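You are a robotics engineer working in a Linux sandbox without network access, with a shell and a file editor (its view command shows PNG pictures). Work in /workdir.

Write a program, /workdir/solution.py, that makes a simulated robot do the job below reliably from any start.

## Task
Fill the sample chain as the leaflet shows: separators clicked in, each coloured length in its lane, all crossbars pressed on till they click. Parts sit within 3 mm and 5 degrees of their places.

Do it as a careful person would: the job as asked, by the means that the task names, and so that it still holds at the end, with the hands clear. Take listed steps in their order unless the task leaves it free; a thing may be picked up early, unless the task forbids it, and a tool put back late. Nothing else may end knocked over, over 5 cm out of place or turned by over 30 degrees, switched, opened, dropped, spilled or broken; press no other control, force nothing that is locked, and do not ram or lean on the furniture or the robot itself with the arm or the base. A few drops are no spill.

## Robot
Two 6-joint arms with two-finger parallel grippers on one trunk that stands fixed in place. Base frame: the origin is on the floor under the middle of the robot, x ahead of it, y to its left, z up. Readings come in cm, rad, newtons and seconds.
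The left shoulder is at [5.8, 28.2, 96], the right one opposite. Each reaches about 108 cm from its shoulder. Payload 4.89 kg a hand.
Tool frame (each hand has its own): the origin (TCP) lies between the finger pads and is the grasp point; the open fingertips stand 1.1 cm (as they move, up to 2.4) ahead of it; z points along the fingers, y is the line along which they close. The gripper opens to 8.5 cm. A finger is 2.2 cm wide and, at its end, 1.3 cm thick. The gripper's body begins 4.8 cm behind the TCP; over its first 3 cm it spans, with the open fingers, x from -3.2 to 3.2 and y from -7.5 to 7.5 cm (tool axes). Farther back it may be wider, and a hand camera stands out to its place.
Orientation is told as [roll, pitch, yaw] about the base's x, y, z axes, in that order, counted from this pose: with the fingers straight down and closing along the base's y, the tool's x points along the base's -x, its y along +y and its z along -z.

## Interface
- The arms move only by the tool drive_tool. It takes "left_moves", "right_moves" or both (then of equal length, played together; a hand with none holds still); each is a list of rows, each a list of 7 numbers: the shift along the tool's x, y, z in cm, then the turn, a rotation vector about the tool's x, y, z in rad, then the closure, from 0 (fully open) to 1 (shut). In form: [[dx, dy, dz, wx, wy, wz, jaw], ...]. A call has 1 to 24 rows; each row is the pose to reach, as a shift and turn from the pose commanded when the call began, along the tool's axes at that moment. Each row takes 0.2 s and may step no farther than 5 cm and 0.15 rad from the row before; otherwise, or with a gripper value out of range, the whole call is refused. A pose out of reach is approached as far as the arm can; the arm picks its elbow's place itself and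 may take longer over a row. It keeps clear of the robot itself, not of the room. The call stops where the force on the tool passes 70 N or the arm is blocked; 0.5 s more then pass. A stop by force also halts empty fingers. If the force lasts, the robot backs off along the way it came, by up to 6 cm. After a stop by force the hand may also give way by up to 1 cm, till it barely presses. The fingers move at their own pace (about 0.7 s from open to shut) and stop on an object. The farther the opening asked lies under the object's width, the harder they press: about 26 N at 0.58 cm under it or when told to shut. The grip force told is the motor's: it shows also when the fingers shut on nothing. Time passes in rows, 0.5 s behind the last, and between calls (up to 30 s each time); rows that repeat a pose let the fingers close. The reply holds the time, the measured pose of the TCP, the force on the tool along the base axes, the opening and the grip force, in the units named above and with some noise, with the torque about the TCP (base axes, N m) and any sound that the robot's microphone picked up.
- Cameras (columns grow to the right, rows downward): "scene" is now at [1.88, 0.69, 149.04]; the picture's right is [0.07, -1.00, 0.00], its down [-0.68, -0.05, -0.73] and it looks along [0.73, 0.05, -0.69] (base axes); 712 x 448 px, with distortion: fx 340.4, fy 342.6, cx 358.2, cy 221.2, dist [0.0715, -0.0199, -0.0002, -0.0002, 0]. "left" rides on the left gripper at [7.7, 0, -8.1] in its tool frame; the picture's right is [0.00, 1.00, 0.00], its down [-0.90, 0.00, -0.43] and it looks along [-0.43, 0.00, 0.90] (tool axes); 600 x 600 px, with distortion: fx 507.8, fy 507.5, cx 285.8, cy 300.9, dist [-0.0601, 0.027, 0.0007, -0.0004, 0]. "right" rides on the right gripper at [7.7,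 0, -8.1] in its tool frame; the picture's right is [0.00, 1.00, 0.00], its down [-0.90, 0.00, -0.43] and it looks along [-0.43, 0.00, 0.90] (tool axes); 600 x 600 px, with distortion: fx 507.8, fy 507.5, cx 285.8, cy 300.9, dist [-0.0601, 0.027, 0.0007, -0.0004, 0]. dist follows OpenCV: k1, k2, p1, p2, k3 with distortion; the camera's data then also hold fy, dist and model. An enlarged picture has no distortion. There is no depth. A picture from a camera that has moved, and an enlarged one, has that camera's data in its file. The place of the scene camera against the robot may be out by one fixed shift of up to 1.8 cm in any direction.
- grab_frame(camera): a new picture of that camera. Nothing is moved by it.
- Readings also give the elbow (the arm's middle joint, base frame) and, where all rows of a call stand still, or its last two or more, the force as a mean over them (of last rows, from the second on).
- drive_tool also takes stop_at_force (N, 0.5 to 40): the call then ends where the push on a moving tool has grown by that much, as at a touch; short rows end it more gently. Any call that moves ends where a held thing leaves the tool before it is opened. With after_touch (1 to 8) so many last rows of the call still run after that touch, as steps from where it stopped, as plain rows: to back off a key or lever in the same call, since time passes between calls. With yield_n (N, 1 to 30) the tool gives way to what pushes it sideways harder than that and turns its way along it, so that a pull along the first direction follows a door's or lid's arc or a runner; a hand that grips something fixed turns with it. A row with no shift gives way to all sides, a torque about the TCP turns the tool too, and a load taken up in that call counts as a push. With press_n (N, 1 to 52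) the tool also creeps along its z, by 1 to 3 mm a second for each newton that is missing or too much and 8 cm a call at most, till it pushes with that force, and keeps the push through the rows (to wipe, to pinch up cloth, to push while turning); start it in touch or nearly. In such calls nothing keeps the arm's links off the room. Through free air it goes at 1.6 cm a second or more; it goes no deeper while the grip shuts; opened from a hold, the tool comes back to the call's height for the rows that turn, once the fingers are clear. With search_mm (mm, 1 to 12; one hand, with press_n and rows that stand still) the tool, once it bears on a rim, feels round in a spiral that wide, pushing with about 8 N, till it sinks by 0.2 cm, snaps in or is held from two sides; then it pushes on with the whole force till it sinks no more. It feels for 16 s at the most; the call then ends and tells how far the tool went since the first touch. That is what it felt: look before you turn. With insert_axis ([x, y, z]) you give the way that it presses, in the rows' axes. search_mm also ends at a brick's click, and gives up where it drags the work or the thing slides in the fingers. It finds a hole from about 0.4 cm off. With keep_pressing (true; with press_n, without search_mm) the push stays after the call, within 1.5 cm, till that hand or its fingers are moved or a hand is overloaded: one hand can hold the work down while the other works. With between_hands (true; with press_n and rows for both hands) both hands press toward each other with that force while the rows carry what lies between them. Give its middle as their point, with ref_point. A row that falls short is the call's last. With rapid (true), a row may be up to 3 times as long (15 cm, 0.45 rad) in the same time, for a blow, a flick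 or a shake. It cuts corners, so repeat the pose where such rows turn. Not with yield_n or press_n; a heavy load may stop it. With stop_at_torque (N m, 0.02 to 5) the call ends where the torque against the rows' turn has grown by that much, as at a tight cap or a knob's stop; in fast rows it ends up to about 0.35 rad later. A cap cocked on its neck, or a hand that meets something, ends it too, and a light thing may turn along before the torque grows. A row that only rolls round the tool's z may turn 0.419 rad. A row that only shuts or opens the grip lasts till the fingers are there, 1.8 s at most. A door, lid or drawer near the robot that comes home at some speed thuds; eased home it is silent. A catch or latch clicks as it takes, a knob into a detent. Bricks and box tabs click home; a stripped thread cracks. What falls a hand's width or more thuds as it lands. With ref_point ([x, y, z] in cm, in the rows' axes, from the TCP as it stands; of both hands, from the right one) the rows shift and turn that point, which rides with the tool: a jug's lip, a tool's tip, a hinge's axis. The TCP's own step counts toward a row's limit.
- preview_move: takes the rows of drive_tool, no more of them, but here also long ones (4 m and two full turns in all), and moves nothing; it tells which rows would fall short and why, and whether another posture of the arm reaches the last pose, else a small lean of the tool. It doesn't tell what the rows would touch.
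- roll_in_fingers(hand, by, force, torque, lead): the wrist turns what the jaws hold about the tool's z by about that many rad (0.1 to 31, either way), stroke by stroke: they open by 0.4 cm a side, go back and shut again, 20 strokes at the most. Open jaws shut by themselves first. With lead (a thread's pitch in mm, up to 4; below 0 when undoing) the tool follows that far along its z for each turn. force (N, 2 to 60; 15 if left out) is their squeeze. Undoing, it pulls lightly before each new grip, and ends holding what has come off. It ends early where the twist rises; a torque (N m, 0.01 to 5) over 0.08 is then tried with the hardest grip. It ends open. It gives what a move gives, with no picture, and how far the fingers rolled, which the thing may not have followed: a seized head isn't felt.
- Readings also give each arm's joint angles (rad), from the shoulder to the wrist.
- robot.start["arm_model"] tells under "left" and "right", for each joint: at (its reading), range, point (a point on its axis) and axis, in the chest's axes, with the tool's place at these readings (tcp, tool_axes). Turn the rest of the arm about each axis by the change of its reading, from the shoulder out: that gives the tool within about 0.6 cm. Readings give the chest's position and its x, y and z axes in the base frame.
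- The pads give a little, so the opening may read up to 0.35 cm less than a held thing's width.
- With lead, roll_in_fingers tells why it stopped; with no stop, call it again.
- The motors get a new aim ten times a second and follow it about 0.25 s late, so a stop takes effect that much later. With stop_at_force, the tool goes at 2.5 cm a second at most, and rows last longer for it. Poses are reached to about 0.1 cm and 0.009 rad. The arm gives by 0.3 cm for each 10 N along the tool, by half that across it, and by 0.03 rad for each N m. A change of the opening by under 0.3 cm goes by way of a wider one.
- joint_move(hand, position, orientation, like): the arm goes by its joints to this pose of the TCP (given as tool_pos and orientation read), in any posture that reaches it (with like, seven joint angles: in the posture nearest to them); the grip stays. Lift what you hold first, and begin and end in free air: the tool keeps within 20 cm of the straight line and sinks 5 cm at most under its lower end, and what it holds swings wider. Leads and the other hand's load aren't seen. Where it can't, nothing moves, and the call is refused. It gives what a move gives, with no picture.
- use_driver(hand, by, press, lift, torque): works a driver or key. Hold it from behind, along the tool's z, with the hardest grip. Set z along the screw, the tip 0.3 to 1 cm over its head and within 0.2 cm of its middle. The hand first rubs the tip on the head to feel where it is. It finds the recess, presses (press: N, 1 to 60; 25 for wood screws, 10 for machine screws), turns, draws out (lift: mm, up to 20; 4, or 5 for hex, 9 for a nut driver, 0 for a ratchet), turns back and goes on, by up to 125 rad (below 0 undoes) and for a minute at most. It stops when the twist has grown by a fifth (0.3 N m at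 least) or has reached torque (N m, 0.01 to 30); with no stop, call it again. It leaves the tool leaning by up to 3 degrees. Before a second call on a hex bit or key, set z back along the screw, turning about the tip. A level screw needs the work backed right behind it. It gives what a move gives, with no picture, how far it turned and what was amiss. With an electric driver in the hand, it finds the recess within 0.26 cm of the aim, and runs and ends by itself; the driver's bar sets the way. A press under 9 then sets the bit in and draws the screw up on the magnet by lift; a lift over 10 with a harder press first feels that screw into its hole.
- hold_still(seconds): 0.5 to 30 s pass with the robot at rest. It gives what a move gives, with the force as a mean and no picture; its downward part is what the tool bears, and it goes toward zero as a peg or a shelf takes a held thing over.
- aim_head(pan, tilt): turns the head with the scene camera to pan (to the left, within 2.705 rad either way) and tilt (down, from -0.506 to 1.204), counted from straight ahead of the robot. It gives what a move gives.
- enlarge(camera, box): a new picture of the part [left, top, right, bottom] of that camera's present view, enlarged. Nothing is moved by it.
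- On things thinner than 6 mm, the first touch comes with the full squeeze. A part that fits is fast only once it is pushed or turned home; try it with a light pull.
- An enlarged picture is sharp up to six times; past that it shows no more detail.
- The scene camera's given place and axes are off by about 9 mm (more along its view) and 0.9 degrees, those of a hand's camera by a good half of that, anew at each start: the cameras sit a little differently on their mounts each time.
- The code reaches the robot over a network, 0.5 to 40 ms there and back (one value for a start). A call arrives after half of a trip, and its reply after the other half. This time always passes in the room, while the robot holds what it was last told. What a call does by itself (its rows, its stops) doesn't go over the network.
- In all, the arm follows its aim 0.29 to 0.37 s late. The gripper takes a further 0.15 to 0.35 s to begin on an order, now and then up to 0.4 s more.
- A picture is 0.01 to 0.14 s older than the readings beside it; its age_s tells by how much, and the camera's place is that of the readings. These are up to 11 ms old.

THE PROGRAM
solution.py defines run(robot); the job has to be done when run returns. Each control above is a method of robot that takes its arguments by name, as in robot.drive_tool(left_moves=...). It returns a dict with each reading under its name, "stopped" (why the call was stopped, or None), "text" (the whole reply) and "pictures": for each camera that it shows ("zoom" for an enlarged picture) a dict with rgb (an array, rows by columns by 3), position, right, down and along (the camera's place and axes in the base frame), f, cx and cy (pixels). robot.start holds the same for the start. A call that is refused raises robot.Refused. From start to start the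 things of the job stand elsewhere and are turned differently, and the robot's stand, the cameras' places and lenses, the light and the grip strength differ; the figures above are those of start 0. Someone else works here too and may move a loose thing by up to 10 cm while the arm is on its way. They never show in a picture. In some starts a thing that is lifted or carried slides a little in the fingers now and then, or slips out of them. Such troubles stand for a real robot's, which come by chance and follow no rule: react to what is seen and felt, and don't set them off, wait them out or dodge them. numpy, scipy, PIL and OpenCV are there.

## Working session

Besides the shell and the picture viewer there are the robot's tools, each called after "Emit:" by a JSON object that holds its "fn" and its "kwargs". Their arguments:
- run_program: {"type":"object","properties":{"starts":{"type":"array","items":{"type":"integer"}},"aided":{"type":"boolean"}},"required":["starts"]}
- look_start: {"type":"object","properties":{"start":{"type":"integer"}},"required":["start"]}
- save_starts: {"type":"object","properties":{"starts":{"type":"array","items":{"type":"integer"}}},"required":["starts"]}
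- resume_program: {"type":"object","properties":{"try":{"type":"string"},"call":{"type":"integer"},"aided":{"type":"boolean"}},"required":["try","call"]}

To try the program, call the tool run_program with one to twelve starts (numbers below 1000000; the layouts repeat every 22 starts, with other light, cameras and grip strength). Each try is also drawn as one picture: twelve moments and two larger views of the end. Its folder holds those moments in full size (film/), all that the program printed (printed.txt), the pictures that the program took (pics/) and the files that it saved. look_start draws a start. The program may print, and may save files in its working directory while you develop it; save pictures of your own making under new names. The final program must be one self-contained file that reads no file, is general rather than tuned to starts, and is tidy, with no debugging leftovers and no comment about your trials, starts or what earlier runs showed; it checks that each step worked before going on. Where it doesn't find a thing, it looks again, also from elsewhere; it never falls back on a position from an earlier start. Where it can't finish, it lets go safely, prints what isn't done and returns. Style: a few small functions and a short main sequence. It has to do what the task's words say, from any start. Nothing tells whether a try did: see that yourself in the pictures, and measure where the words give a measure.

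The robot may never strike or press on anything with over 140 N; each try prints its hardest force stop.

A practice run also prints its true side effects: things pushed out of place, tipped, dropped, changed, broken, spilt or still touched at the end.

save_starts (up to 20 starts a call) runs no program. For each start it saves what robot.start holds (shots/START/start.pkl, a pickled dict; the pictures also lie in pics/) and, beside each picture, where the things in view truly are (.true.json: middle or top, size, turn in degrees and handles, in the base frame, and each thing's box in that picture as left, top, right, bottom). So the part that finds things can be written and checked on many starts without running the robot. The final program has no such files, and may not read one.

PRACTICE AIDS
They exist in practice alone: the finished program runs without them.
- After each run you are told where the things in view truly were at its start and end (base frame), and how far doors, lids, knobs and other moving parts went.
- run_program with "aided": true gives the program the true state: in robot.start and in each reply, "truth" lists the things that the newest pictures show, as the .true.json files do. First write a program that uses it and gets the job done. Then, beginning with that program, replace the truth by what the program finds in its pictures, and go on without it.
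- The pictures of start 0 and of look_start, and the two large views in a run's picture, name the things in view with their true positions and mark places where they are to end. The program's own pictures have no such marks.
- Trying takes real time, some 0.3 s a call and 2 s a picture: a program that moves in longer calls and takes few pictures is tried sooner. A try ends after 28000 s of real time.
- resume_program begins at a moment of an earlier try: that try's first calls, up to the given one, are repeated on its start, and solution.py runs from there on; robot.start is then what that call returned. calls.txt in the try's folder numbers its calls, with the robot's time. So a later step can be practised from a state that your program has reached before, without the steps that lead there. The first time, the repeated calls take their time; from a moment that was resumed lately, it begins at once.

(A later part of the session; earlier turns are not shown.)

View /workdir/runs/026_start104/film.png

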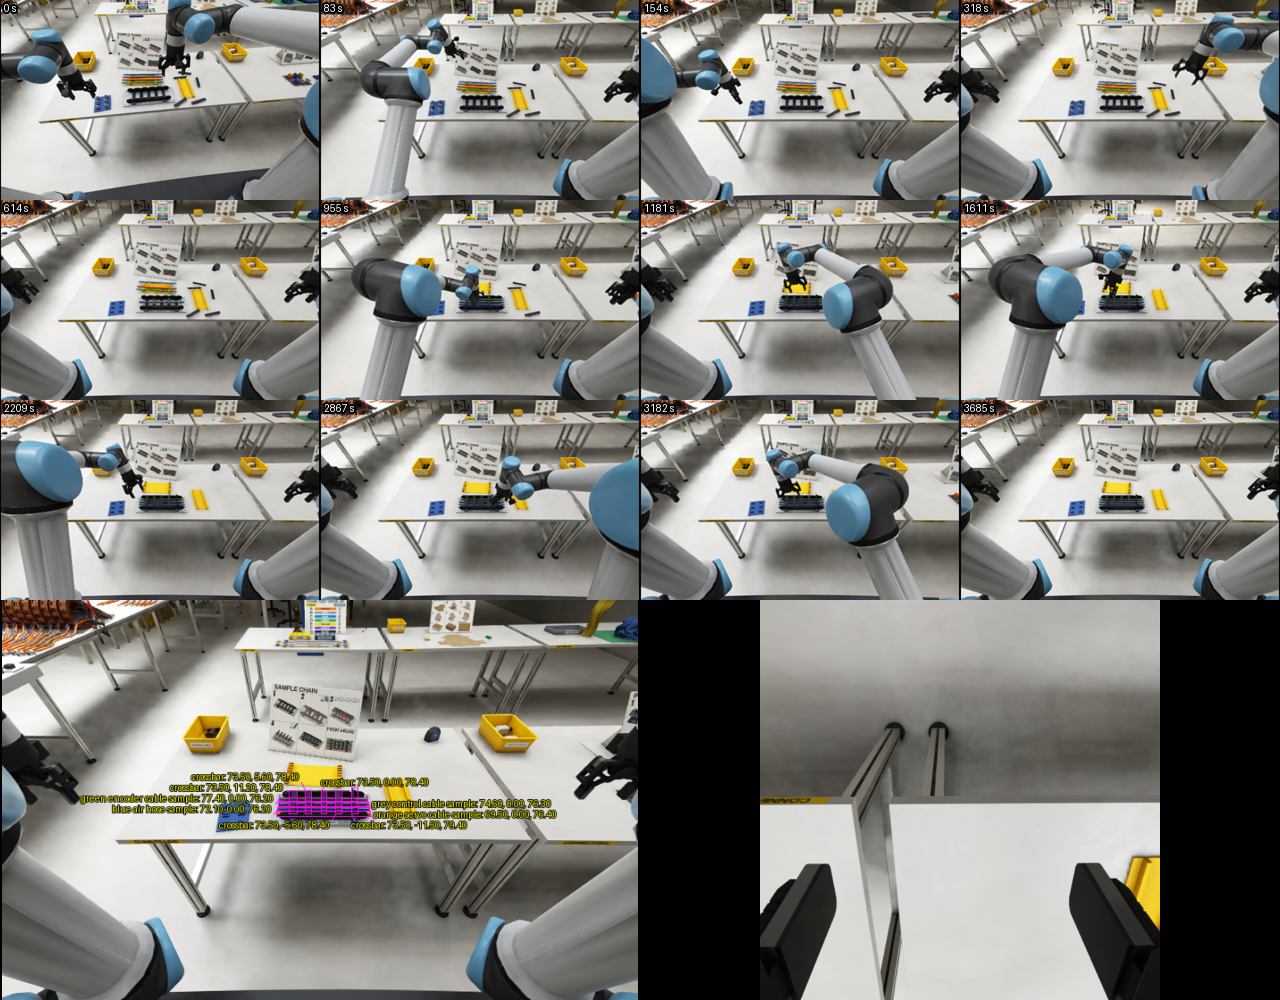

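```bash
cd /workdir; grep -n "PICK\|DRAG\|Trying\|grip \|measure.*separator\|stop_at" runs/026_start102/log.txt | cut -c1-215 | head -120
```

```text
71: #159 PICK left separator cost 0.00 open 3.6 toolz [-0. -0. -1.] held [-0.   0.   0.8] -> (2.60 -5.60 4.30 | yaw 0 xz 0.00 yz 0.00 zz 1.00) bite 1.60 from (9.31 36.04 3.91 | yaw 27 xz -0.00 yz 0.00 zz 1.00) tooly
72:   #165 grip w 2.00 f 29 tool [ 9.27 36.04  4.69] held [-0.04 -0.02  0.78]
76: #176 PICK left separator cost 0.01 open 3.6 toolz [-0. -0. -1.] held [-0.   0.   0.8] -> (0.00 -5.60 4.30 | yaw 0 xz 0.00 yz 0.00 zz 1.00) bite 1.60 from (5.29 33.97 3.91 | yaw 27 xz -0.00 yz 0.00 zz 1.00) tooly
77:   #182 grip w 2.01 f 29 tool [ 5.22 33.89  4.68] held [-0.11  0.04  0.77]
78:Trying again: the separator slipped out.
82: #200 measure l separator sup 1.69 (4.10 8.50 1.22 | yaw -170 xz -1.00 yz 0.00 zz -0.05) moved 2.20 11.6s
87: #200 DRAG left separator at (2.83 8.19 4.04 | yaw 180 xz 0.00 yz 0.00 zz -1.00) by [-3.92  0.15  0.  ]
88:   #203 t477 l {'stop_at_force': 2} at [2.81 8.2  4.11] load None F [ 0.5 -0.4  0.7] w 0.0 None stopped in row 12 (left hand): the force on the tool changed by as much as was asked; the commanded pose now l
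90: #214 measure l separator sup 1.53 (2.06 8.29 1.19 | yaw 8 xz 1.00 yz 0.00 zz -0.08) moved 0.30 11.3s
92: #214 DRAG left separator at (0.47 8.17 4.06 | yaw 180 xz 0.00 yz 0.00 zz -1.00) by [-1.85  0.23  0.  ]
93:   #217 t524 l {'stop_at_force': 2} at [0.35 8.16 4.11] load None F [-0.3  0.1  0.4] w 0.0 None stopped in row 12 (left hand): the force on the tool changed by as much as was asked; the commanded pose now l
95: #227 measure l separator sup 1.66 (1.40 8.28 1.20 | yaw 15 xz 1.00 yz 0.01 zz -0.07) moved 0.20 10.6s
97: #227 DRAG left separator at (-0.80 8.23 4.05 | yaw 180 xz 0.00 yz 0.00 zz -1.00) by [-1.18  0.19  0.  ]
98:   #230 t568 l {'stop_at_force': 2} at [-0.83  8.14  4.09] load None F [0.3 1.  1.1] w 0.01 None stopped in row 12 (left hand): the force on the tool changed by as much as was asked; the commanded pose now l
100: #240 measure l separator sup 1.72 (0.95 8.44 1.21 | yaw 21 xz 1.00 yz 0.03 zz -0.08) moved 0.12 11.1s
102: #240 DRAG left separator at (-0.64 9.31 4.08 | yaw 180 xz 0.00 yz 0.00 zz -1.00) by [-0.72 -0.01 -0.  ]
103:   #243 t611 l {'stop_at_force': 2} at [-0.6   9.3   4.09] load None F [-0.2  0.   0.7] w 0.01 None stopped in row 12 (left hand): the force on the tool changed by as much as was asked; the commanded pose now l
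105: #253 measure l separator sup 1.69 (0.65 8.41 1.20 | yaw 174 xz -1.00 yz 0.01 zz -0.06) moved 0.08 10.6s
107: #253 DRAG left separator at (-1.85 8.41 4.04 | yaw 180 xz 0.00 yz 0.00 zz -1.00) by [-0.43 -0.01  0.  ]
108:   #256 t654 l {'stop_at_force': 2} at [-1.78  8.4   4.1 ] load None F [-0.3 -0.7  0.9] w 0.02 None stopped in row 12 (left hand): the force on the tool changed by as much as was asked; the commanded pose now l
110: #266 measure l separator sup 1.69 (0.35 8.31 1.20 | yaw -170 xz -1.00 yz -0.01 zz -0.08) moved 0.13 10.2s
112: #267 PICK left separator cost 0.00 open 3.7 toolz [-0.1  0.  -1. ] held [-0.08  1.59  2.16] -> None bite 0.15 from (0.35 8.31 1.20 | yaw -170 xz -1.00 yz -0.01 zz -0.08) tooly [ 1.  -0.  -0.1]
113:   #273 t694 l {'stop_at_force': 1.5} at [-0.99  8.34  3.55] load None F [-0.6  0.6  1. ] w 3.75 None stopped in row 4 (left hand): the force on the tool changed by as much as was asked; the commanded pose now l
115:   #275 grip gently w 2.77 f 0 tool [-0.89  8.33  3.91] held [-0.02  1.51  2.57]
116:Trying again: the fingers missed the separator.
126: #300 measure l separator sup 1.86 (0.16 8.45 1.20 | yaw 180 xz -1.00 yz 0.00 zz -0.06) moved 2.23 10.7s
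131: #301 PICK left separator cost 0.00 open 3.7 toolz [-0.1  0.  -1. ] held [0.01 1.59 2.16] -> None bite 0.15 from (0.16 8.45 1.20 | yaw 180 xz -1.00 yz 0.00 zz -0.06) tooly [ 0.99  0.02 -0.1 ]
132:   #306 t760 l {'stop_at_force': 4} at [-1.17  8.38  3.57] load None F [-0.7  0.   0.8] w 3.69 None stopped in row 5 (left hand): the force on the tool changed by as much as was asked; the commanded pose now li
133:   #307 t761 l {'stop_at_force': 1.5} at [-1.17  8.39  3.57] load None F [ 0.9 -0.5  0.5] w 3.69 None stopped in row 3 (left hand): the force on the tool changed by as much as was asked; the commanded pose now l
135:   #309 grip gently w 2.32 f 0 tool [-1.08  8.34  3.99] held [0.06 1.52 2.65]
136:Trying again: the fingers missed the separator.
146: #335 measure l separator sup 1.75 (-0.11 8.38 1.25 | yaw 142 xz -1.00 yz 0.04 zz -0.05) moved 2.22 11.7s
151: #335 DRAG left separator at (-2.31 7.46 4.07 | yaw 180 xz 0.00 yz 0.00 zz -1.00) by [0.32 0.04 0.  ]
152:   #338 t830 l {'stop_at_force': 2} at [-2.27  7.48  4.1 ] load None F [-0.3  0.3  0.6] w 0.0 None stopped in row 12 (left hand): the force on the tool changed by as much as was asked; the commanded pose now l
154: #348 measure l separator sup 1.50 (-0.00 8.33 1.21 | yaw -165 xz -1.00 yz -0.02 zz -0.08) moved 0.12 10.8s
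156: #349 PICK left separator cost 0.00 open 3.7 toolz [-0.1  0.  -1. ] held [-0.07  1.59  2.16] -> None bite 0.15 from (-0.00 8.33 1.21 | yaw -165 xz -1.00 yz -0.02 zz -0.08) tooly [ 1.   0.  -0.1]
157:   #354 t870 l {'stop_at_force': 4} at [-1.4   8.42  3.55] load None F [-0.1  0.7 -0.2] w 3.73 None stopped in row 5 (left hand): the force on the tool changed by as much as was asked; the commanded pose now li
158:   #355 t871 l {'stop_at_force': 1.5} at [-1.4   8.41  3.55] load None F [ 0.1 -0.1  0.7] w 3.73 None stopped in row 2 (left hand): the force on the tool changed by as much as was asked; the commanded pose now l
159:   #357 grip gently w 2.53 f 2 tool [-1.33  8.39  3.79] held [-0.05  1.58  2.44]
160:Trying again: the fingers missed the separator.
164: #373 measure l separator sup 1.73 (-0.41 8.29 1.20 | yaw 168 xz -1.00 yz 0.01 zz -0.06) moved 2.26 10.5s
169: #373 DRAG left separator at (-2.90 8.27 4.04 | yaw 180 xz 0.00 yz 0.00 zz -1.00) by [0.62 0.14 0.  ]
170:   #376 t920 l {'stop_at_force': 2} at [-2.81  8.27  4.13] load None F [0.3 0.4 0.9] w 0.0 None stopped in row 12 (left hand): the force on the tool changed by as much as was asked; the commanded pose now l
172: #386 measure l separator sup 1.59 (0.11 8.35 1.21 | yaw 15 xz 1.00 yz 0.02 zz -0.07) moved 0.19 10.1s
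174: #387 PICK left separator cost 0.00 open 3.7 toolz [-0.1  0.  -1. ] held [-0.04  1.59  2.16] -> None bite 0.15 from (0.11 8.35 1.21 | yaw 15 xz 1.00 yz 0.02 zz -0.07) tooly [ 0.99 -0.01 -0.1 ]
175:   #393 t960 l {'stop_at_force': 1.5} at [-1.4   8.38  3.57] load None F [-0.1 -0.4  0.2] w 3.68 None stopped in row 3 (left hand): the force on the tool changed by as much as was asked; the commanded pose now l
176:   #395 grip gently w 2.74 f 2 tool [-1.3   8.36  3.74] held [-0.    1.66  2.37]
177:Trying again: the fingers missed the separator.
181: #411 measure l separator sup 1.82 (-0.24 8.29 1.21 | yaw 16 xz 1.00 yz 0.02 zz -0.07) moved 2.23 10.5s
186: #411 DRAG left separator at (0.22 8.31 3.81 | yaw 90 xz 0.00 yz -0.20 zz -0.98) by [0.46 0.12 0.  ]
187:   #414 t1008 l {'stop_at_force': 2} at [0.22 8.33 3.72] load None F [0.4 0.  1.3] w 0.0 None stopped in row 13 (left hand): the force on the tool changed by as much as was asked; the commanded pose now l
189: #424 measure l separator sup 1.88 (-0.05 8.38 1.21 | yaw 177 xz -1.00 yz 0.00 zz -0.05) moved 0.07 10.9s
191: #424 DRAG left separator at (0.41 8.39 3.79 | yaw 90 xz 0.00 yz -0.20 zz -0.98) by [ 0.26  0.02 -0.  ]
192:   #428 t1054 l {'stop_at_force': 2} at [0.38 8.41 3.74] load None F [-0.1  0.1  1.2] w 0.01 None stopped in row 13 (left hand): the force on the tool changed by as much as was asked; the commanded pose now l
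194: #439 measure l separator sup 1.84 (0.01 8.33 1.21 | yaw 177 xz -1.00 yz 0.00 zz -0.05) moved 0.09 10.9s
196: #440 PICK left separator cost 0.00 open 3.7 toolz [-0.1  0.  -1. ] held [-0.07  1.59  2.16] -> None bite 0.15 from (0.01 8.33 1.21 | yaw 177 xz -1.00 yz 0.00 zz -0.05) tooly [ 1.  -0.  -0.1]
197:   #446 t1099 l {'stop_at_force': 1.5} at [-1.32  8.43  3.57] load None F [ 0.3 -0.4  0.5] w 3.75 None stopped in row 3 (left hand): the force on the tool changed by as much as was asked; the commanded pose now 
198:   #448 grip gently w 2.61 f 2 tool [-1.23  8.44  3.76] held [-0.12  1.49  2.42]
199:Trying again: the fingers missed the separator.
209: #474 measure l separator sup 1.75 (-0.19 8.29 1.20 | yaw 177 xz -1.00 yz 0.00 zz -0.06) moved 2.27 8.5s
214: #474 DRAG left separator at (-2.99 8.29 4.03 | yaw 180 xz 0.00 yz 0.00 zz -1.00) by [0.41 0.11 0.  ]
215:   #477 t1164 l {'stop_at_force': 2} at [-2.99  8.24  4.11] load None F [0.2 0.  0.9] w 0.01 None stopped in row 13 (left hand): the force on the tool changed by as much as was asked; the commanded pose now l
217: #487 measure l separator sup 1.63 (0.14 8.44 1.24 | yaw 34 xz 1.00 yz 0.05 zz -0.08) moved 0.21 9.9s
219: #488 PICK left separator cost 0.00 open 3.7 toolz [-0.1  0.  -1. ] held [0.04 1.59 2.13] -> None bite 0.15 from (0.14 8.44 1.24 | yaw 34 xz 1.00 yz 0.05 zz -0.08) tooly [ 1.   0.  -0.1]
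220:   #493 t1203 l {'stop_at_force': 4} at [-1.2   8.47  3.55] load None F [ 0.3  0.  -0.2] w 3.75 None stopped in row 5 (left hand): the force on the tool changed by as much as was asked; the commanded pose now li
221:   #494 t1204 l {'stop_at_force': 1.5} at [-1.2   8.47  3.55] load None F [-0.1 -0.2 -0.3] w 3.75 None stopped in row 2 (left hand): the force on the tool changed by as much as was asked; the commanded pose now 
223:   #496 grip gently w 2.77 f 0 tool [-1.18  8.48  3.72] held [-0.04  1.57  2.34]
224:Trying again: the fingers missed the separator.
234: #521 measure l separator sup 1.82 (-0.14 8.41 1.24 | yaw 152 xz -1.00 yz 0.03 zz -0.05) moved 2.21 7.4s
239: #521 DRAG left separator at (-2.94 8.41 4.06 | yaw 180 xz 0.00 yz 0.00 zz -1.00) by [ 0.36 -0.01  0.  ]
240:   #524 t1267 l {'stop_at_force': 2} at [-2.92  8.41  4.12] load None F [-0.4  0.4  1.4] w 0.0 None stopped in row 12 (left hand): the force on the tool changed by as much as was asked; the commanded pose now l
242: #534 measure l separator sup 1.54 (0.19 8.40 1.19 | yaw -180 xz -1.00 yz -0.00 zz -0.07) moved 0.16 10.6s
244: #535 PICK left separator cost 0.00 open 3.7 toolz [-0.1  0.  -1. ] held [0.   1.59 2.18] -> None bite 0.15 from (0.19 8.40 1.19 | yaw -180 xz -1.00 yz -0.00 zz -0.07) tooly [ 0.99 -0.   -0.1 ]
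245:   #541 t1308 l {'stop_at_force': 1.5} at [-1.13  8.46  3.59] load None F [0. 0. 0.] w 3.64 None stopped in row 3 (left hand): the force on the tool changed by as much as was asked; the commanded pose now li
246:   #543 grip gently w 2.68 f 2 tool [-1.04  8.44  3.74] held [-0.04  1.49  2.41]
247:Trying again: the fingers missed the separator.
257: #569 measure l separator sup 1.85 (0.08 8.34 1.20 | yaw 167 xz -1.00 yz 0.02 zz -0.07) moved 2.24 7.0s
262: #570 PICK left separator cost 0.00 open 3.7 toolz [-0.1  0.  -1. ] held [-0.05  1.59  2.16] -> None bite 0.15 from (0.08 8.34 1.20 | yaw 167 xz -1.00 yz 0.02 zz -0.07) tooly [ 1.  -0.  -0.1]
263:   #575 t1372 l {'stop_at_force': 1.5} at [-1.29  8.3   3.57] load None F [0.4 1.  0. ] w 3.67 None stopped in row 2 (left hand): the force on the tool changed by as much as was asked; the commanded pose now li
264:   #576 grip gently w 3.19 f 10 tool [-1.36  8.31  3.58] held [0.03 1.66 2.22]
267:Trying again: the separator slipped out.
271: #593 measure l separator sup 1.72 (0.93 2.19 1.21 | yaw 4 xz 1.00 yz 0.01 zz -0.06) moved 2.29 6.7s
276: #593 DRAG left separator at (-0.05 2.47 4.05 | yaw 90 xz 0.00 yz 0.00 zz -1.00) by [-0.74  0.44  0.  ]
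277:   #596 t1413 l {'stop_at_force': 2} at [0.   2.4  3.92] load None F [ 0.6 -0.2  0.8] w 0.0 None stopped in row 13 (left hand): the force on the tool changed by as much as was asked; the commanded pose now l
279: #606 measure l separator sup 2.05 (0.27 2.83 1.19 | yaw 175 xz -1.00 yz 0.00 zz -0.06) moved 0.48 6.8s
281: #608 PICK left separator cost 0.00 open 3.7 toolz [-0.1  0.  -1. ] held [0.06 1.59 2.17] -> None bite 0.15 from (0.27 2.83 1.19 | yaw 175 xz -1.00 yz 0.00 zz -0.06) tooly [ 0.99 -0.02 -0.1 ]
282:   #613 t1453 l {'stop_at_force': 1.5} at [-1.09  2.76  3.56] load None F [-1.3 -0.1  1.1] w 3.77 None stopped in row 3 (left hand): the force on the tool changed by as much as was asked; the commanded pose now 
284:   #615 grip gently w 2.76 f 0 tool [-1.06  2.74  3.94] held [0.13 1.6  2.6 ]
285:Trying again: the fingers missed the separator.
295: #641 measure l separator sup 1.82 (-0.12 2.77 1.23 | yaw 159 xz -1.00 yz 0.02 zz -0.05) moved 2.23 7.1s
300: #641 DRAG left separator at (-2.31 2.81 4.05 | yaw 180 xz 0.00 yz 0.00 zz -1.00) by [ 0.33 -0.02  0.  ]
301:   #644 t1517 l {'stop_at_force': 2} at [-2.3   2.77  4.12] load None F [-0.2  0.7  0.1] w 0.0 None stopped in row 12 (left hand): the force on the tool changed by as much as was asked; the commanded pose now l
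303: #654 measure l separator sup 1.77 (0.12 2.90 1.21 | yaw -178 xz -1.00 yz -0.00 zz -0.05) moved 0.17 10.8s
305: #655 PICK left separator cost 0.00 open 3.7 toolz [-0.1  0.  -1. ] held [0.1  1.59 2.15] -> None bite 0.15 from (0.12 2.90 1.21 | yaw -178 xz -1.00 yz -0.00 zz -0.05) tooly [ 1.   0.  -0.1]
306:   #658 t1556 l {'stop_at_force': 4} at [-1.3   2.79  3.55] load None F [-0.3  0.   0.1] w 3.73 None stopped in row 5 (left hand): the force on the tool changed by as much as was asked; the commanded pose now li
307:   #659 t1557 l {'stop_at_force': 1.5} at [-1.27  2.8   3.56] load None F [0.  0.3 0.6] w 3.73 None stopped in row 2 (left hand): the force on the tool changed by as much as was asked; the commanded pose now li
309:   #661 grip gently w 2.54 f 1 tool [-1.19  2.78  3.83] held [0.13 1.57 2.47]
310:Trying again: the fingers missed the separator.
320: #687 measure l separator sup 1.72 (-0.14 2.86 1.22 | yaw -15 xz 1.00 yz -0.01 zz -0.05) moved 2.29 10.3s
325: #687 DRAG left separator at (-2.34 2.87 4.05 | yaw 180 xz 0.00 yz 0.00 zz -1.00) by [ 0.36 -0.07  0.  ]
326:   #690 t1623 l {'stop_at_force': 2} at [-2.29  2.86  4.11] load None F [0.  0.6 0.7] w 0.0 None stopped in row 12 (left hand): the force on the tool changed by as much as was asked; the commanded pose now l
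328: #700 measure l separator sup 1.82 (0.19 2.86 1.21 | yaw 169 xz -1.00 yz 0.01 zz -0.06) moved 0.16 11.2s
330: #702 PICK left separator cost 0.00 open 3.7 toolz [-0.1  0.  -1. ] held [0.07 1.59 2.16] -> None bite 0.15 from (0.19 2.86 1.21 | yaw 169 xz -1.00 yz 0.01 zz -0.06) tooly [ 0.99 -0.   -0.1 ]
331:   #707 t1672 l {'stop_at_force': 1.5} at [-1.17  2.85  3.57] load None F [ 0.  -0.9  0. ] w 3.69 None stopped in row 3 (left hand): the force on the tool changed by as much as was asked; the commanded pose now 
332:   #709 grip gently w 2.88 f 6 tool [-1.1   2.82  3.75] held [0.06 1.54 2.39]
333:Trying again: the separator slipped out.
343: #735 measure l separator sup 1.76 (0.04 2.81 1.20 | yaw 168 xz -1.00 yz 0.01 zz -0.06) moved 2.29 10.8s
348: #736 PICK left separator cost 0.00 open 3.7 toolz [-0.1  0.  -1. ] held [0.02 1.59 2.16] -> None bite 0.15 from (0.04 2.81 1.20 | yaw 168 xz -1.00 yz 0.01 zz -0.06) tooly [ 1.  -0.  -0.1]
349:   #742 t1739 l {'stop_at_force': 1.5} at [-1.37  2.78  3.57] load None F [0.1 0.3 1.2] w 3.67 None stopped in row 2 (left hand): the force on the tool changed by as much as was asked; the commanded pose now li
350:   #744 grip gently w 2.64 f 4 tool [-1.29  2.76  3.78] held [0.06 1.58 2.43]
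351:Trying again: the fingers missed the separator.
361: #770 measure l separator sup 1.66 (-0.36 2.82 1.23 | yaw -33 xz 1.00 yz -0.04 zz -0.07) moved 2.27 10.4s
366: #770 DRAG left separator at (-1.66 3.73 4.07 | yaw 180 xz 0.00 yz 0.00 zz -1.00) by [ 0.57 -0.03  0.  ]
367:   #773 t1808 l {'stop_at_force': 2} at [-1.59  3.8   4.02] load None F [-0.4  0.4  0.2] w 0.03 None stopped in row 15 (left hand): the force on the tool changed by as much as was asked; the commanded pose now l
368:   #775 t1811 l {'stop_at_force': 12} at [-1.42  3.69  3.99] load None F [ 1.6 -0.6  3.6] w 0.03 None stopped in row 4 (left hand): the force on the tool changed by as much as was asked; the commanded pose now l
370: #783 measure l separator sup 1.64 (-0.37 2.86 1.21 | yaw -177 xz -1.00 yz -0.00 zz -0.06) moved 0.15 10.7s
372: #783 DRAG left separator at (0.09 2.88 3.79 | yaw 90 xz 0.00 yz -0.20 zz -0.98) by [ 0.59 -0.06  0.  ]
373:   #787 t1855 l {'stop_at_force': 2} at [0.12 2.94 3.71] load None F [0.7 0.1 0.5] w 0.0 None stopped in row 13 (left hand): the force on the tool changed by as much as was asked; the commanded pose now l
375: #798 measure l separator sup 1.66 (-0.07 2.82 1.20 | yaw 166 xz -1.00 yz 0.02 zz -0.06) moved 0.01 11.1s
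377: #798 DRAG left separator at (0.09 2.80 3.80 | yaw 90 xz 0.00 yz -0.20 zz -0.98) by [ 0.29 -0.02  0.  ]
```

```bash
cd /workdir; cat dev/e16.py; echo ------; sed -n 1,200p dev/e15.py | head -120; ls runs/020*; head -c 1500 runs/026_start102/calls.txt
```

```text
# ---- experiment: ways to lift a separator lying flat between the floor bars; then the finder on forced drops
RNG=np.random.default_rng()
def loose_truth(eye,known):
    T=[(apply(inverse(eye.chain),t['centre'])*[1,1,0]+Z*(t['centre'][2]-74),t) for t in _S['robot'].truth if t['name']=='separator']
    return [(c,t) for c,t in T if all(np.linalg.norm(apply(k.at,-1.6*Z)-c)>0.7 for k in known if k.kind is SEPARATOR)]
def tipz(arm): return apply(arm.pose,Z*fingertip(float(arm.reading('grip_width'))))[2]
def down_tool(arm,point,along,w,roll=0.0):
    along=unit(along*[1,1,0]); T=slide(point)@spin(Z,np.arctan2(along[1],along[0])-np.pi/2)@spin(X,roll)@FINGERS_DOWN@slide(Z,-fingertip(w))
    return min(T@EITHER_WAY,key=arm.strain)
def feel(arm,tool,w,depth):
    arm.opening=w; arm.go(tool); arm.move(lifted(tool,0.9),pace=0.5,stop_at_force=3); arm.settle(lifted(tool,0.9))
    return arm.move(lifted(tool,-depth),pace=0.1,stop_at_force=1.5)

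def where(arm,near):
    arm.look(); return min(loose_truth(arm.eye,[]),key=lambda p:np.linalg.norm(p[0][:2]-near[:2]),default=(np.zeros(3),{'tilt':-1}))
def lift_test(arm,label,P,w,asked,near,info):
    arm.opening=asked; arm.drive([P]*3); w1=float(arm.reading('grip_width')); g1=float(arm.reading('grip_force')); z1=tipz(arm); F=arm.reading('wrist_force')
    s1=arm.move(lifted(P,1.0),pace=0.25); L1=where(arm,near)
    s2=arm.move(lifted(P,5.5),pace=1.2); s3=arm.move(slide(Y,9)@lifted(P,5.5),lifted(P,5.5),pace=3.6) if L1[0][2]>1.8 else None; L=where(arm,near)
    print('TRIAL %s %s%s %s tipz %.2f Fz %.1f w %.2f %.2f grip %.1f %.1f low %s %s high %s %s'%(label,'UP' if L1[0][2]>1.8 else 'no','+HELD' if L[0][2]>4 else '',info,z1,F[2],w1,arm.reading('grip_width'),g1,arm.reading('grip_force'),L1[0],L1[1]['tilt'],L[0],L[1]['tilt']),s1,s2,s3)
    arm.move(lifted(P,0.9),pace=0.6,stop_at_force=2); arm.move(lifted(P,0.15),pace=0.15,stop_at_force=1.5); arm.set_fingers(w+0.2); arm.move(lifted(P,2),pace=1); arm.rise()
def foot_trial(arm,th,delta,up):
    foot=apply(th.at,-2.6*Z); foot[2]=1.6; w=2.9; tool=down_tool(arm,foot+0.3*th.at[:3,2]*[1,1,0],th.at[:3,1],w)
    feel(arm,tool,w,0.45); z0=tipz(arm)
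    lift_test(arm,'foot d%.2f u%.2f'%(delta,up),lifted(arm.pose,up),w,2.2-delta,foot,'at %s z0 %.2f'%(foot[:2],z0))
def length_trial(arm,th,delta,roll):
    mid=apply(th.at,-1.6*Z); mid[2]=1.3; w=3.7; out=-th.at[:3,2]
    tool=down_tool(arm,mid,out,w,roll)
    feel(arm,tool,w,0.6); z0=tipz(arm)
    lift_test(arm,'length d%.2f r%.2f'%(delta,roll),arm.pose,w,3.2-delta,mid,'at %s z0 %.2f'%(mid[:2],z0))
def pivot_trial(arm,th,y,squeeze):
    mid=apply(th.at,-1.6*Z); s=-np.sign(th.at[0,2]); near=s*mid[0]-1.6-0.45; w=round(6.3-near,1)
    tool=down_tool(arm,np.array([s*(near+w/2),y,1.0]),X,w); st=feel(arm,tool,w,0.4); z0=tipz(arm); P=lifted(arm.pose,0.08)
    arm.move(P); st2=arm.move(slide(X,s*(2.3-near))@P,pace=0.15,stop_at_force=3); Q=arm.pose; pad=s*Q[0,3]-w/2; F0=arm.reading('wrist_force')
    out=[]
    for angles in (span(0,0.5,0.06),span(0.55,1.05,0.06)):
        s3=arm.drive([slide([s*(3.2-(3.2-squeeze)*np.cos(a)),0,3.1*np.sin(a)])@Q for a in angles]+[]); L=where(arm,mid); out.append((L[0],L[1]['tilt'],arm.reading('wrist_force'),s3))
    s4=arm.move(slide([s*3.1,0,2.6])@Q,pace=0.15,stop_at_force=2); pad2=s*arm.pose[0,3]-w/2; L=where(arm,mid)
    arm.move(slide(X,-0.8*s)@arm.pose,pace=0.2); arm.move(lifted(arm.pose,3),pace=1); L2=where(arm,mid); arm.rise()
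    print('TRIAL pivot sq%.2f'%squeeze,'w',w,'z0 %.2f stop %d pad %.2f'%(z0,bool(st2),pad),F0,out,'end pad %.2f'%pad2,bool(s4),L[0],L[1]['tilt'],'free',L2[0],L2[1]['tilt'])
def bring(bench,arm,th,offset,target,tol):
    for k in range(4):
        if not bench.inspect(th,arm): raise Failed('not found')
        if abs(th.at[2,2])>0.2 or th.place[2]>1.5: raise Failed('not flat')
        off=target(-np.sign(th.at[0,2]))-apply(th.at,offset*Z)[0]
        if abs(off)<tol: return
        p=plan_drag(arm,(th.at@upper_face(th)[0])[:3,3],off*X,Relief(bench.others(th)))
        if not p.arm: print('no drag'); return
        drag(bench,th,p)
def gap_trials(bench):
    y=float(RNG.choice([-8.4,-2.8,2.8,8.4])); th=next(t for t in bench.loose if t.kind is SEPARATOR); side=RNG.choice([-1,1])
    goal=slide([-0.6*side,y,1.1])@spin(Z,RNG.uniform(-.15,.15))@spin(Y,0.3*side)@slide(Z,3.2)
    plan=plan_grip(bench.arms,th,goal@EITHER_WAY,Relief(bench.others(th)),[0],span(-0.4,0.4,0.2)); arm=pick(bench,th,plan); put_down(bench,arm,plan.goal); th=bench.loose[-1]
    th.at=slide([0.8*side,y,3.0])
    trials=[('f',d,u) for d,u in((0.08,0.04),(0.15,0.0),(0.15,0.06),(0.25,0.02))]+[('l',0.15,0.1),('l',0.3,0.1),('l',0.2,0.14)]
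    for k in RNG.permutation(len(trials)):
        how,a,b=trials[k]
        if how=='f': bring(bench,arm,th,-2.6,lambda s:0,3.0); foot_trial(arm,th,a,b)
        else: bring(bench,arm,th,-1.6,lambda s:1.3*s,0.2); length_trial(arm,th,a,b)
    bring(bench,arm,th,-1.6,lambda s:2.4*s,0.6); pivot_trial(arm,th,y,RNG.choice([0.08,0.2]))
    th.at=slide(apply(th.at,-1.6*Z)*[0,1,0]+[-4*np.sign(th.at[0,2]),0,4]); th.measured=False
    for k in range(5):
        if not bench.seated: advance(bench)
def experiment(robot):
    bench=Bench(robot); bench.find_chain(); bench.take_stock(); _save()
    try: gap_trials(bench)
    except Failed as e: print('part failed',e)
    let_go(bench)
------

# ---- experiment: ways to lift a separator lying flat between the floor bars; then the finder on forced drops
RNG=np.random.default_rng()
def loose_truth(eye,known):
    T=[(apply(inverse(eye.chain),t['centre'])*[1,1,0]+Z*(t['centre'][2]-74),t) for t in _S['robot'].truth if t['name']=='separator']
    return [(c,t) for c,t in T if all(np.linalg.norm(apply(k.at,-1.6*Z)-c)>0.7 for k in known if k.kind is SEPARATOR)]
def tipz(arm): return apply(arm.pose,Z*fingertip(float(arm.reading('grip_width'))))[2]
def down_tool(arm,point,along,w,roll=0.0):
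    along=unit(along*[1,1,0]); T=slide(point)@spin(Z,np.arctan2(along[1],along[0])-np.pi/2)@spin(X,roll)@FINGERS_DOWN@slide(Z,-fingertip(w))
    return min(T@EITHER_WAY,key=arm.strain)
def feel(arm,tool,w,depth):
    arm.opening=w; arm.go(tool); arm.move(lifted(tool,0.9),pace=0.5,stop_at_force=3); arm.settle(lifted(tool,0.9))
    return arm.move(lifted(tool,-depth),pace=0.1,stop_at_force=1.5)
def probes(bench,arm,y):
    for w in RNG.permutation([0.3,0.8,1.1,1.4,1.7,2.0])[:3]:
        s=feel(arm,down_tool(arm,np.array([0,y,1.6]),Y,w),w,0.9); print('PROBE w %.1f read %.2f stop %d tipz %.2f y %.2f'%(w,arm.reading('grip_width'),bool(s),tipz(arm),arm.pose[1,3]-y)); arm.move(lifted(arm.pose,2.5),pace=1.0)
    arm.rise()
def trial(bench,arm,th,how):
    foot=apply(th.at,-2.6*Z); foot[2]=1.6
    if how in('foot','footpress'): w=3.0; tool=down_tool(arm,foot+0.4*th.at[:3,2]*[1,1,0],th.at[:3,1],w)
    else: w=1.2; tool=down_tool(arm,foot,th.at[:3,2],w,{'ridge':0,'ridgeroll':0.08,'ridgepress':0}[how])
    s=feel(arm,tool,w,0.45); z0=tipz(arm); P=arm.pose; off=(P[:3,3]-tool[:3,3])[:2]
    if how.endswith('press'): arm.move(lifted(P,-0.12),lifted(P,-0.12)); P=lifted(P,-0.12)
    arm.opening=0.0; arm.drive([P]*2); w1=float(arm.reading('grip_width')); z1=tipz(arm); F=arm.reading('wrist_force')
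    arm.move(lifted(P,1.5),pace=0.4); w2=float(arm.reading('grip_width'))
    s2=arm.move(lifted(P,4.0),lifted(P,7.0),lifted(P,4.0),pace=3); w3=float(arm.reading('grip_width')); arm.look()
    L=min(loose_truth(arm.eye,[]),key=lambda p:np.linalg.norm(p[0][:2]-foot[:2]),default=(np.zeros(3),{'tilt':-1}))
    print('TRIAL %s %s foot %s axis %s stop %d off %s tipz %.2f -> %.2f F %s w %.2f %.2f %.2f grip %.0f truth %s tilt %s %s'%(how,'UP' if L[0][2]>3.5 else 'no',foot[:2],th.at[:3,2],bool(s),off,z0,z1,F,w1,w2,w3,arm.reading('grip_force'),L[0],L[1]['tilt'],s2))
    arm.move(lifted(P,0.7),pace=0.6,stop_at_force=3); arm.move(lifted(P,0.1),pace=0.15,stop_at_force=2); arm.set_fingers(w+0.4); arm.move(lifted(P,2),pace=1); arm.rise()
def gap_trials(bench):
    y=float(RNG.choice([-8.4,-2.8,2.8,8.4])); th=next(t for t in bench.loose if t.kind is SEPARATOR); side=RNG.choice([-1,1])
    goal=slide([-0.6*side,y,1.1])@spin(Z,RNG.uniform(-.15,.15))@spin(Y,0.3*side)@slide(Z,3.2)
    plan=plan_grip(bench.arms,th,goal@EITHER_WAY,Relief(bench.others(th)),[0],span(-0.4,0.4,0.2)); arm=pick(bench,th,plan); put_down(bench,arm,plan.goal); th=bench.loose[-1]
    th.at=slide([0.8*side,y,3.0]); probes(bench,arm,-y)
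    for how in RNG.permutation(['foot','footpress','ridge','ridgeroll','ridgepress']):
        for k in range(4):
            if not bench.inspect(th,arm): print('not found'); return
            foot=apply(th.at,-2.6*Z)
            if how.startswith('foot') or abs(foot[0])<0.35: break
            p=plan_drag(arm,(th.at@upper_face(th)[0])[:3,3],-foot[0]*X,Relief(bench.others(th)))
            if not p.arm: print('no drag'); break
            drag(bench,th,p)
        if abs(th.at[2,2])>0.5: print('not flat'); return
        trial(bench,arm,th,how)
    bench.inspect(th,arm)
def drop_trials(bench):
    fallen=[]
    for k in range(5):
        stand=next(t for t in bench.loose if t.kind is STAND); S=apply(stand.at,SOCKETS)
        ths=[t for t in bench.loose if t.kind is SEPARATOR and t.at[2,2]>.99 and cdist([t.place],S).min()<.5]
        if not ths: return
        seat=[s for kd,s in bench.empty_seats() if kd is SEPARATOR][RNG.integers(3)]
        plan,th=min(((plan_grip(bench.arms,t,seat@EITHER_WAY,Relief(bench.others(t)),[0],span(-0.4,0.4,0.2)),t) for t in ths),key=lambda p:p[0].cost)
        if not plan.arm: continue
        try:
            arm=pick(bench,th,plan)
            if k==1: click_in(bench,arm,seat); continue
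            tool=plan.goal@inverse(arm.load.at); start=arm.raised(arm.pose); way=[start]+[arm.raised(p) for p in arm.path(start,arm.raised(tool),3.6)]; way+=way[-1:]*3
            j=int(RNG.integers(0,len(way)-3)); back=inverse(arm.pose); arm.load=None; arm.opening=3.0
            arm.readings.update(arm.robot.drive_tool(**{arm.name+'_moves':[[*step_of(back@p).tolist(),1.0 if i<j else 0.65] for i,p in enumerate(way[:j+3][:24])]}))
            print(' #%d forced drop row %d of %d at'%(_S['n'],j,len(way)-3),arm.pose[:3,3])
        except Failed as e: print('natural',e)
        n=_S['n']; recover(bench); bench.overview([-14,36],(-40,55)); eye=bench.arms[0].eye; L=loose_truth(eye,bench.others())
        if bench.missing(SEPARATOR)>0 and not L: bench.from_above(np.zeros(3)); L=loose_truth(eye,bench.others())
        print('FINDER calls %d missing %d unknown'%(_S['n']-n,bench.missing(SEPARATOR)),[(c,t['tilt']) for c,t in L])
        for c,t in L[:bench.missing(SEPARATOR)]:
            th=Thing(SEPARATOR,slide(c+1.6*Z))
            if bench.inspect(th): bench.loose.append(th)
def experiment(robot):
    bench=Bench(robot); bench.find_chain(); bench.take_stock(); bench.survey(); _save()
    for part in (gap_trials,drop_trials):
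        try: part(bench)
        except Failed as e: print('part failed',e); recover(bench)
        _save()
    let_go(bench)
runs/020_start1:
calls.txt
end.pkl
film
film.png
log.txt
pics
printed.txt
rec.pkl
solution.py

runs/020_start12:
calls.txt
end.pkl
film
film.png
log.txt
pics
printed.txt
rec.pkl
solution.py

runs/020_start13:
calls.txt
end.pkl
film
film.png
log.txt
pics
printed.txt
rec.pkl
solution.py

runs/020_start15:
calls.txt
end.pkl
film
film.png
log.txt
pics
printed.txt
rec.pkl
solution.py

runs/020_start16:
calls.txt
end.pkl
film
film.png
log.txt
pics
printed.txt
rec.pkl
solution.py

runs/020_start4:
calls.txt
end.pkl
film
film.png
log.txt
pics
printed.txt
rec.pkl
solution.py

runs/020_start7:
calls.txt
end.pkl
film
film.png
log.txt
pics
printed.txt
rec.pkl
solution.py

runs/020_start8:
calls.txt
end.pkl
film
film.png
log.txt
pics
printed.txt
rec.pkl
solution.py
1 2.6 s drive_tool
2 6.3 s drive_tool
3 7.4 s aim_head
4 7.4 s enlarge
5 7.5 s enlarge
6 14.2 s drive_tool
7 14.3 s enlarge
8 17.9 s drive_tool
9 18.0 s enlarge
10 22.0 s drive_tool
11 22.0 s enlarge
12 26.3 s drive_tool
13 26.3 s enlarge
14 30.4 s drive_tool
15 30.5 s enlarge
16 33.2 s drive_tool
17 33.2 s enlarge
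18 38.7 s drive_tool
19 42.1 s drive_tool
20 45.1 s drive_tool
21 45.2 s enlarge
22 47.9 s drive_tool
23 48.0 s enlarge
24 52.3 s drive_tool
25 52.4 s enlarge
26 56.6 s drive_tool
27 56.6 s enlarge
28 59.3 s drive_tool
29 59.3 s enlarge
30 63.1 s drive_tool
31 66.0 s drive_tool
32 66.0 s enlarge
33 66.4 s enlarge
34 66.5 s enlarge
35 66.6 s enlarge
36 73.0 s drive_tool
37 76.8 s drive_tool
38 76.9 s enlarge
39 80.0 s drive_tool
40 80.0 s enlarge
41 85.2 s drive_tool
42 88.9 s drive_tool
43 88.9 s enlarge
44 99.6 s drive_tool
45 99.6 s enlarge
46 101.8 s drive_tool
47 101.8 s enlarge
48 104.9 s drive_tool
49 107.6 s drive_tool
50 107.6 s enlarge
51 117.9 s drive_tool
52 117.9 s enlarge
53 120.1 s drive_tool
54 120.2 s enlarge
55 124.8 s drive_tool
56 124.8 s enlarge
57 134.8 s drive_tool
58 134.8 s enlarge
59 137.8 s drive_tool
60 137.9 s enlarge
61 141.4 s drive_tool
62 144.5 s drive_tool
63 144.5 s enlarge
64 153.1 s drive_tool
65 153.2 s enlarge
66 157.2 s drive_tool
67 157.2 s enlarge
68 161.1 s drive_tool
69 164.6 s drive_tool
70 164.7 s enlarge
71 170.4 s drive_tool
72 175.3 s drive_tool
73 175.3 s enlarge
74 178.6 s drive_tool
75 178.6 s enlarge
76 182.9 s dr
```

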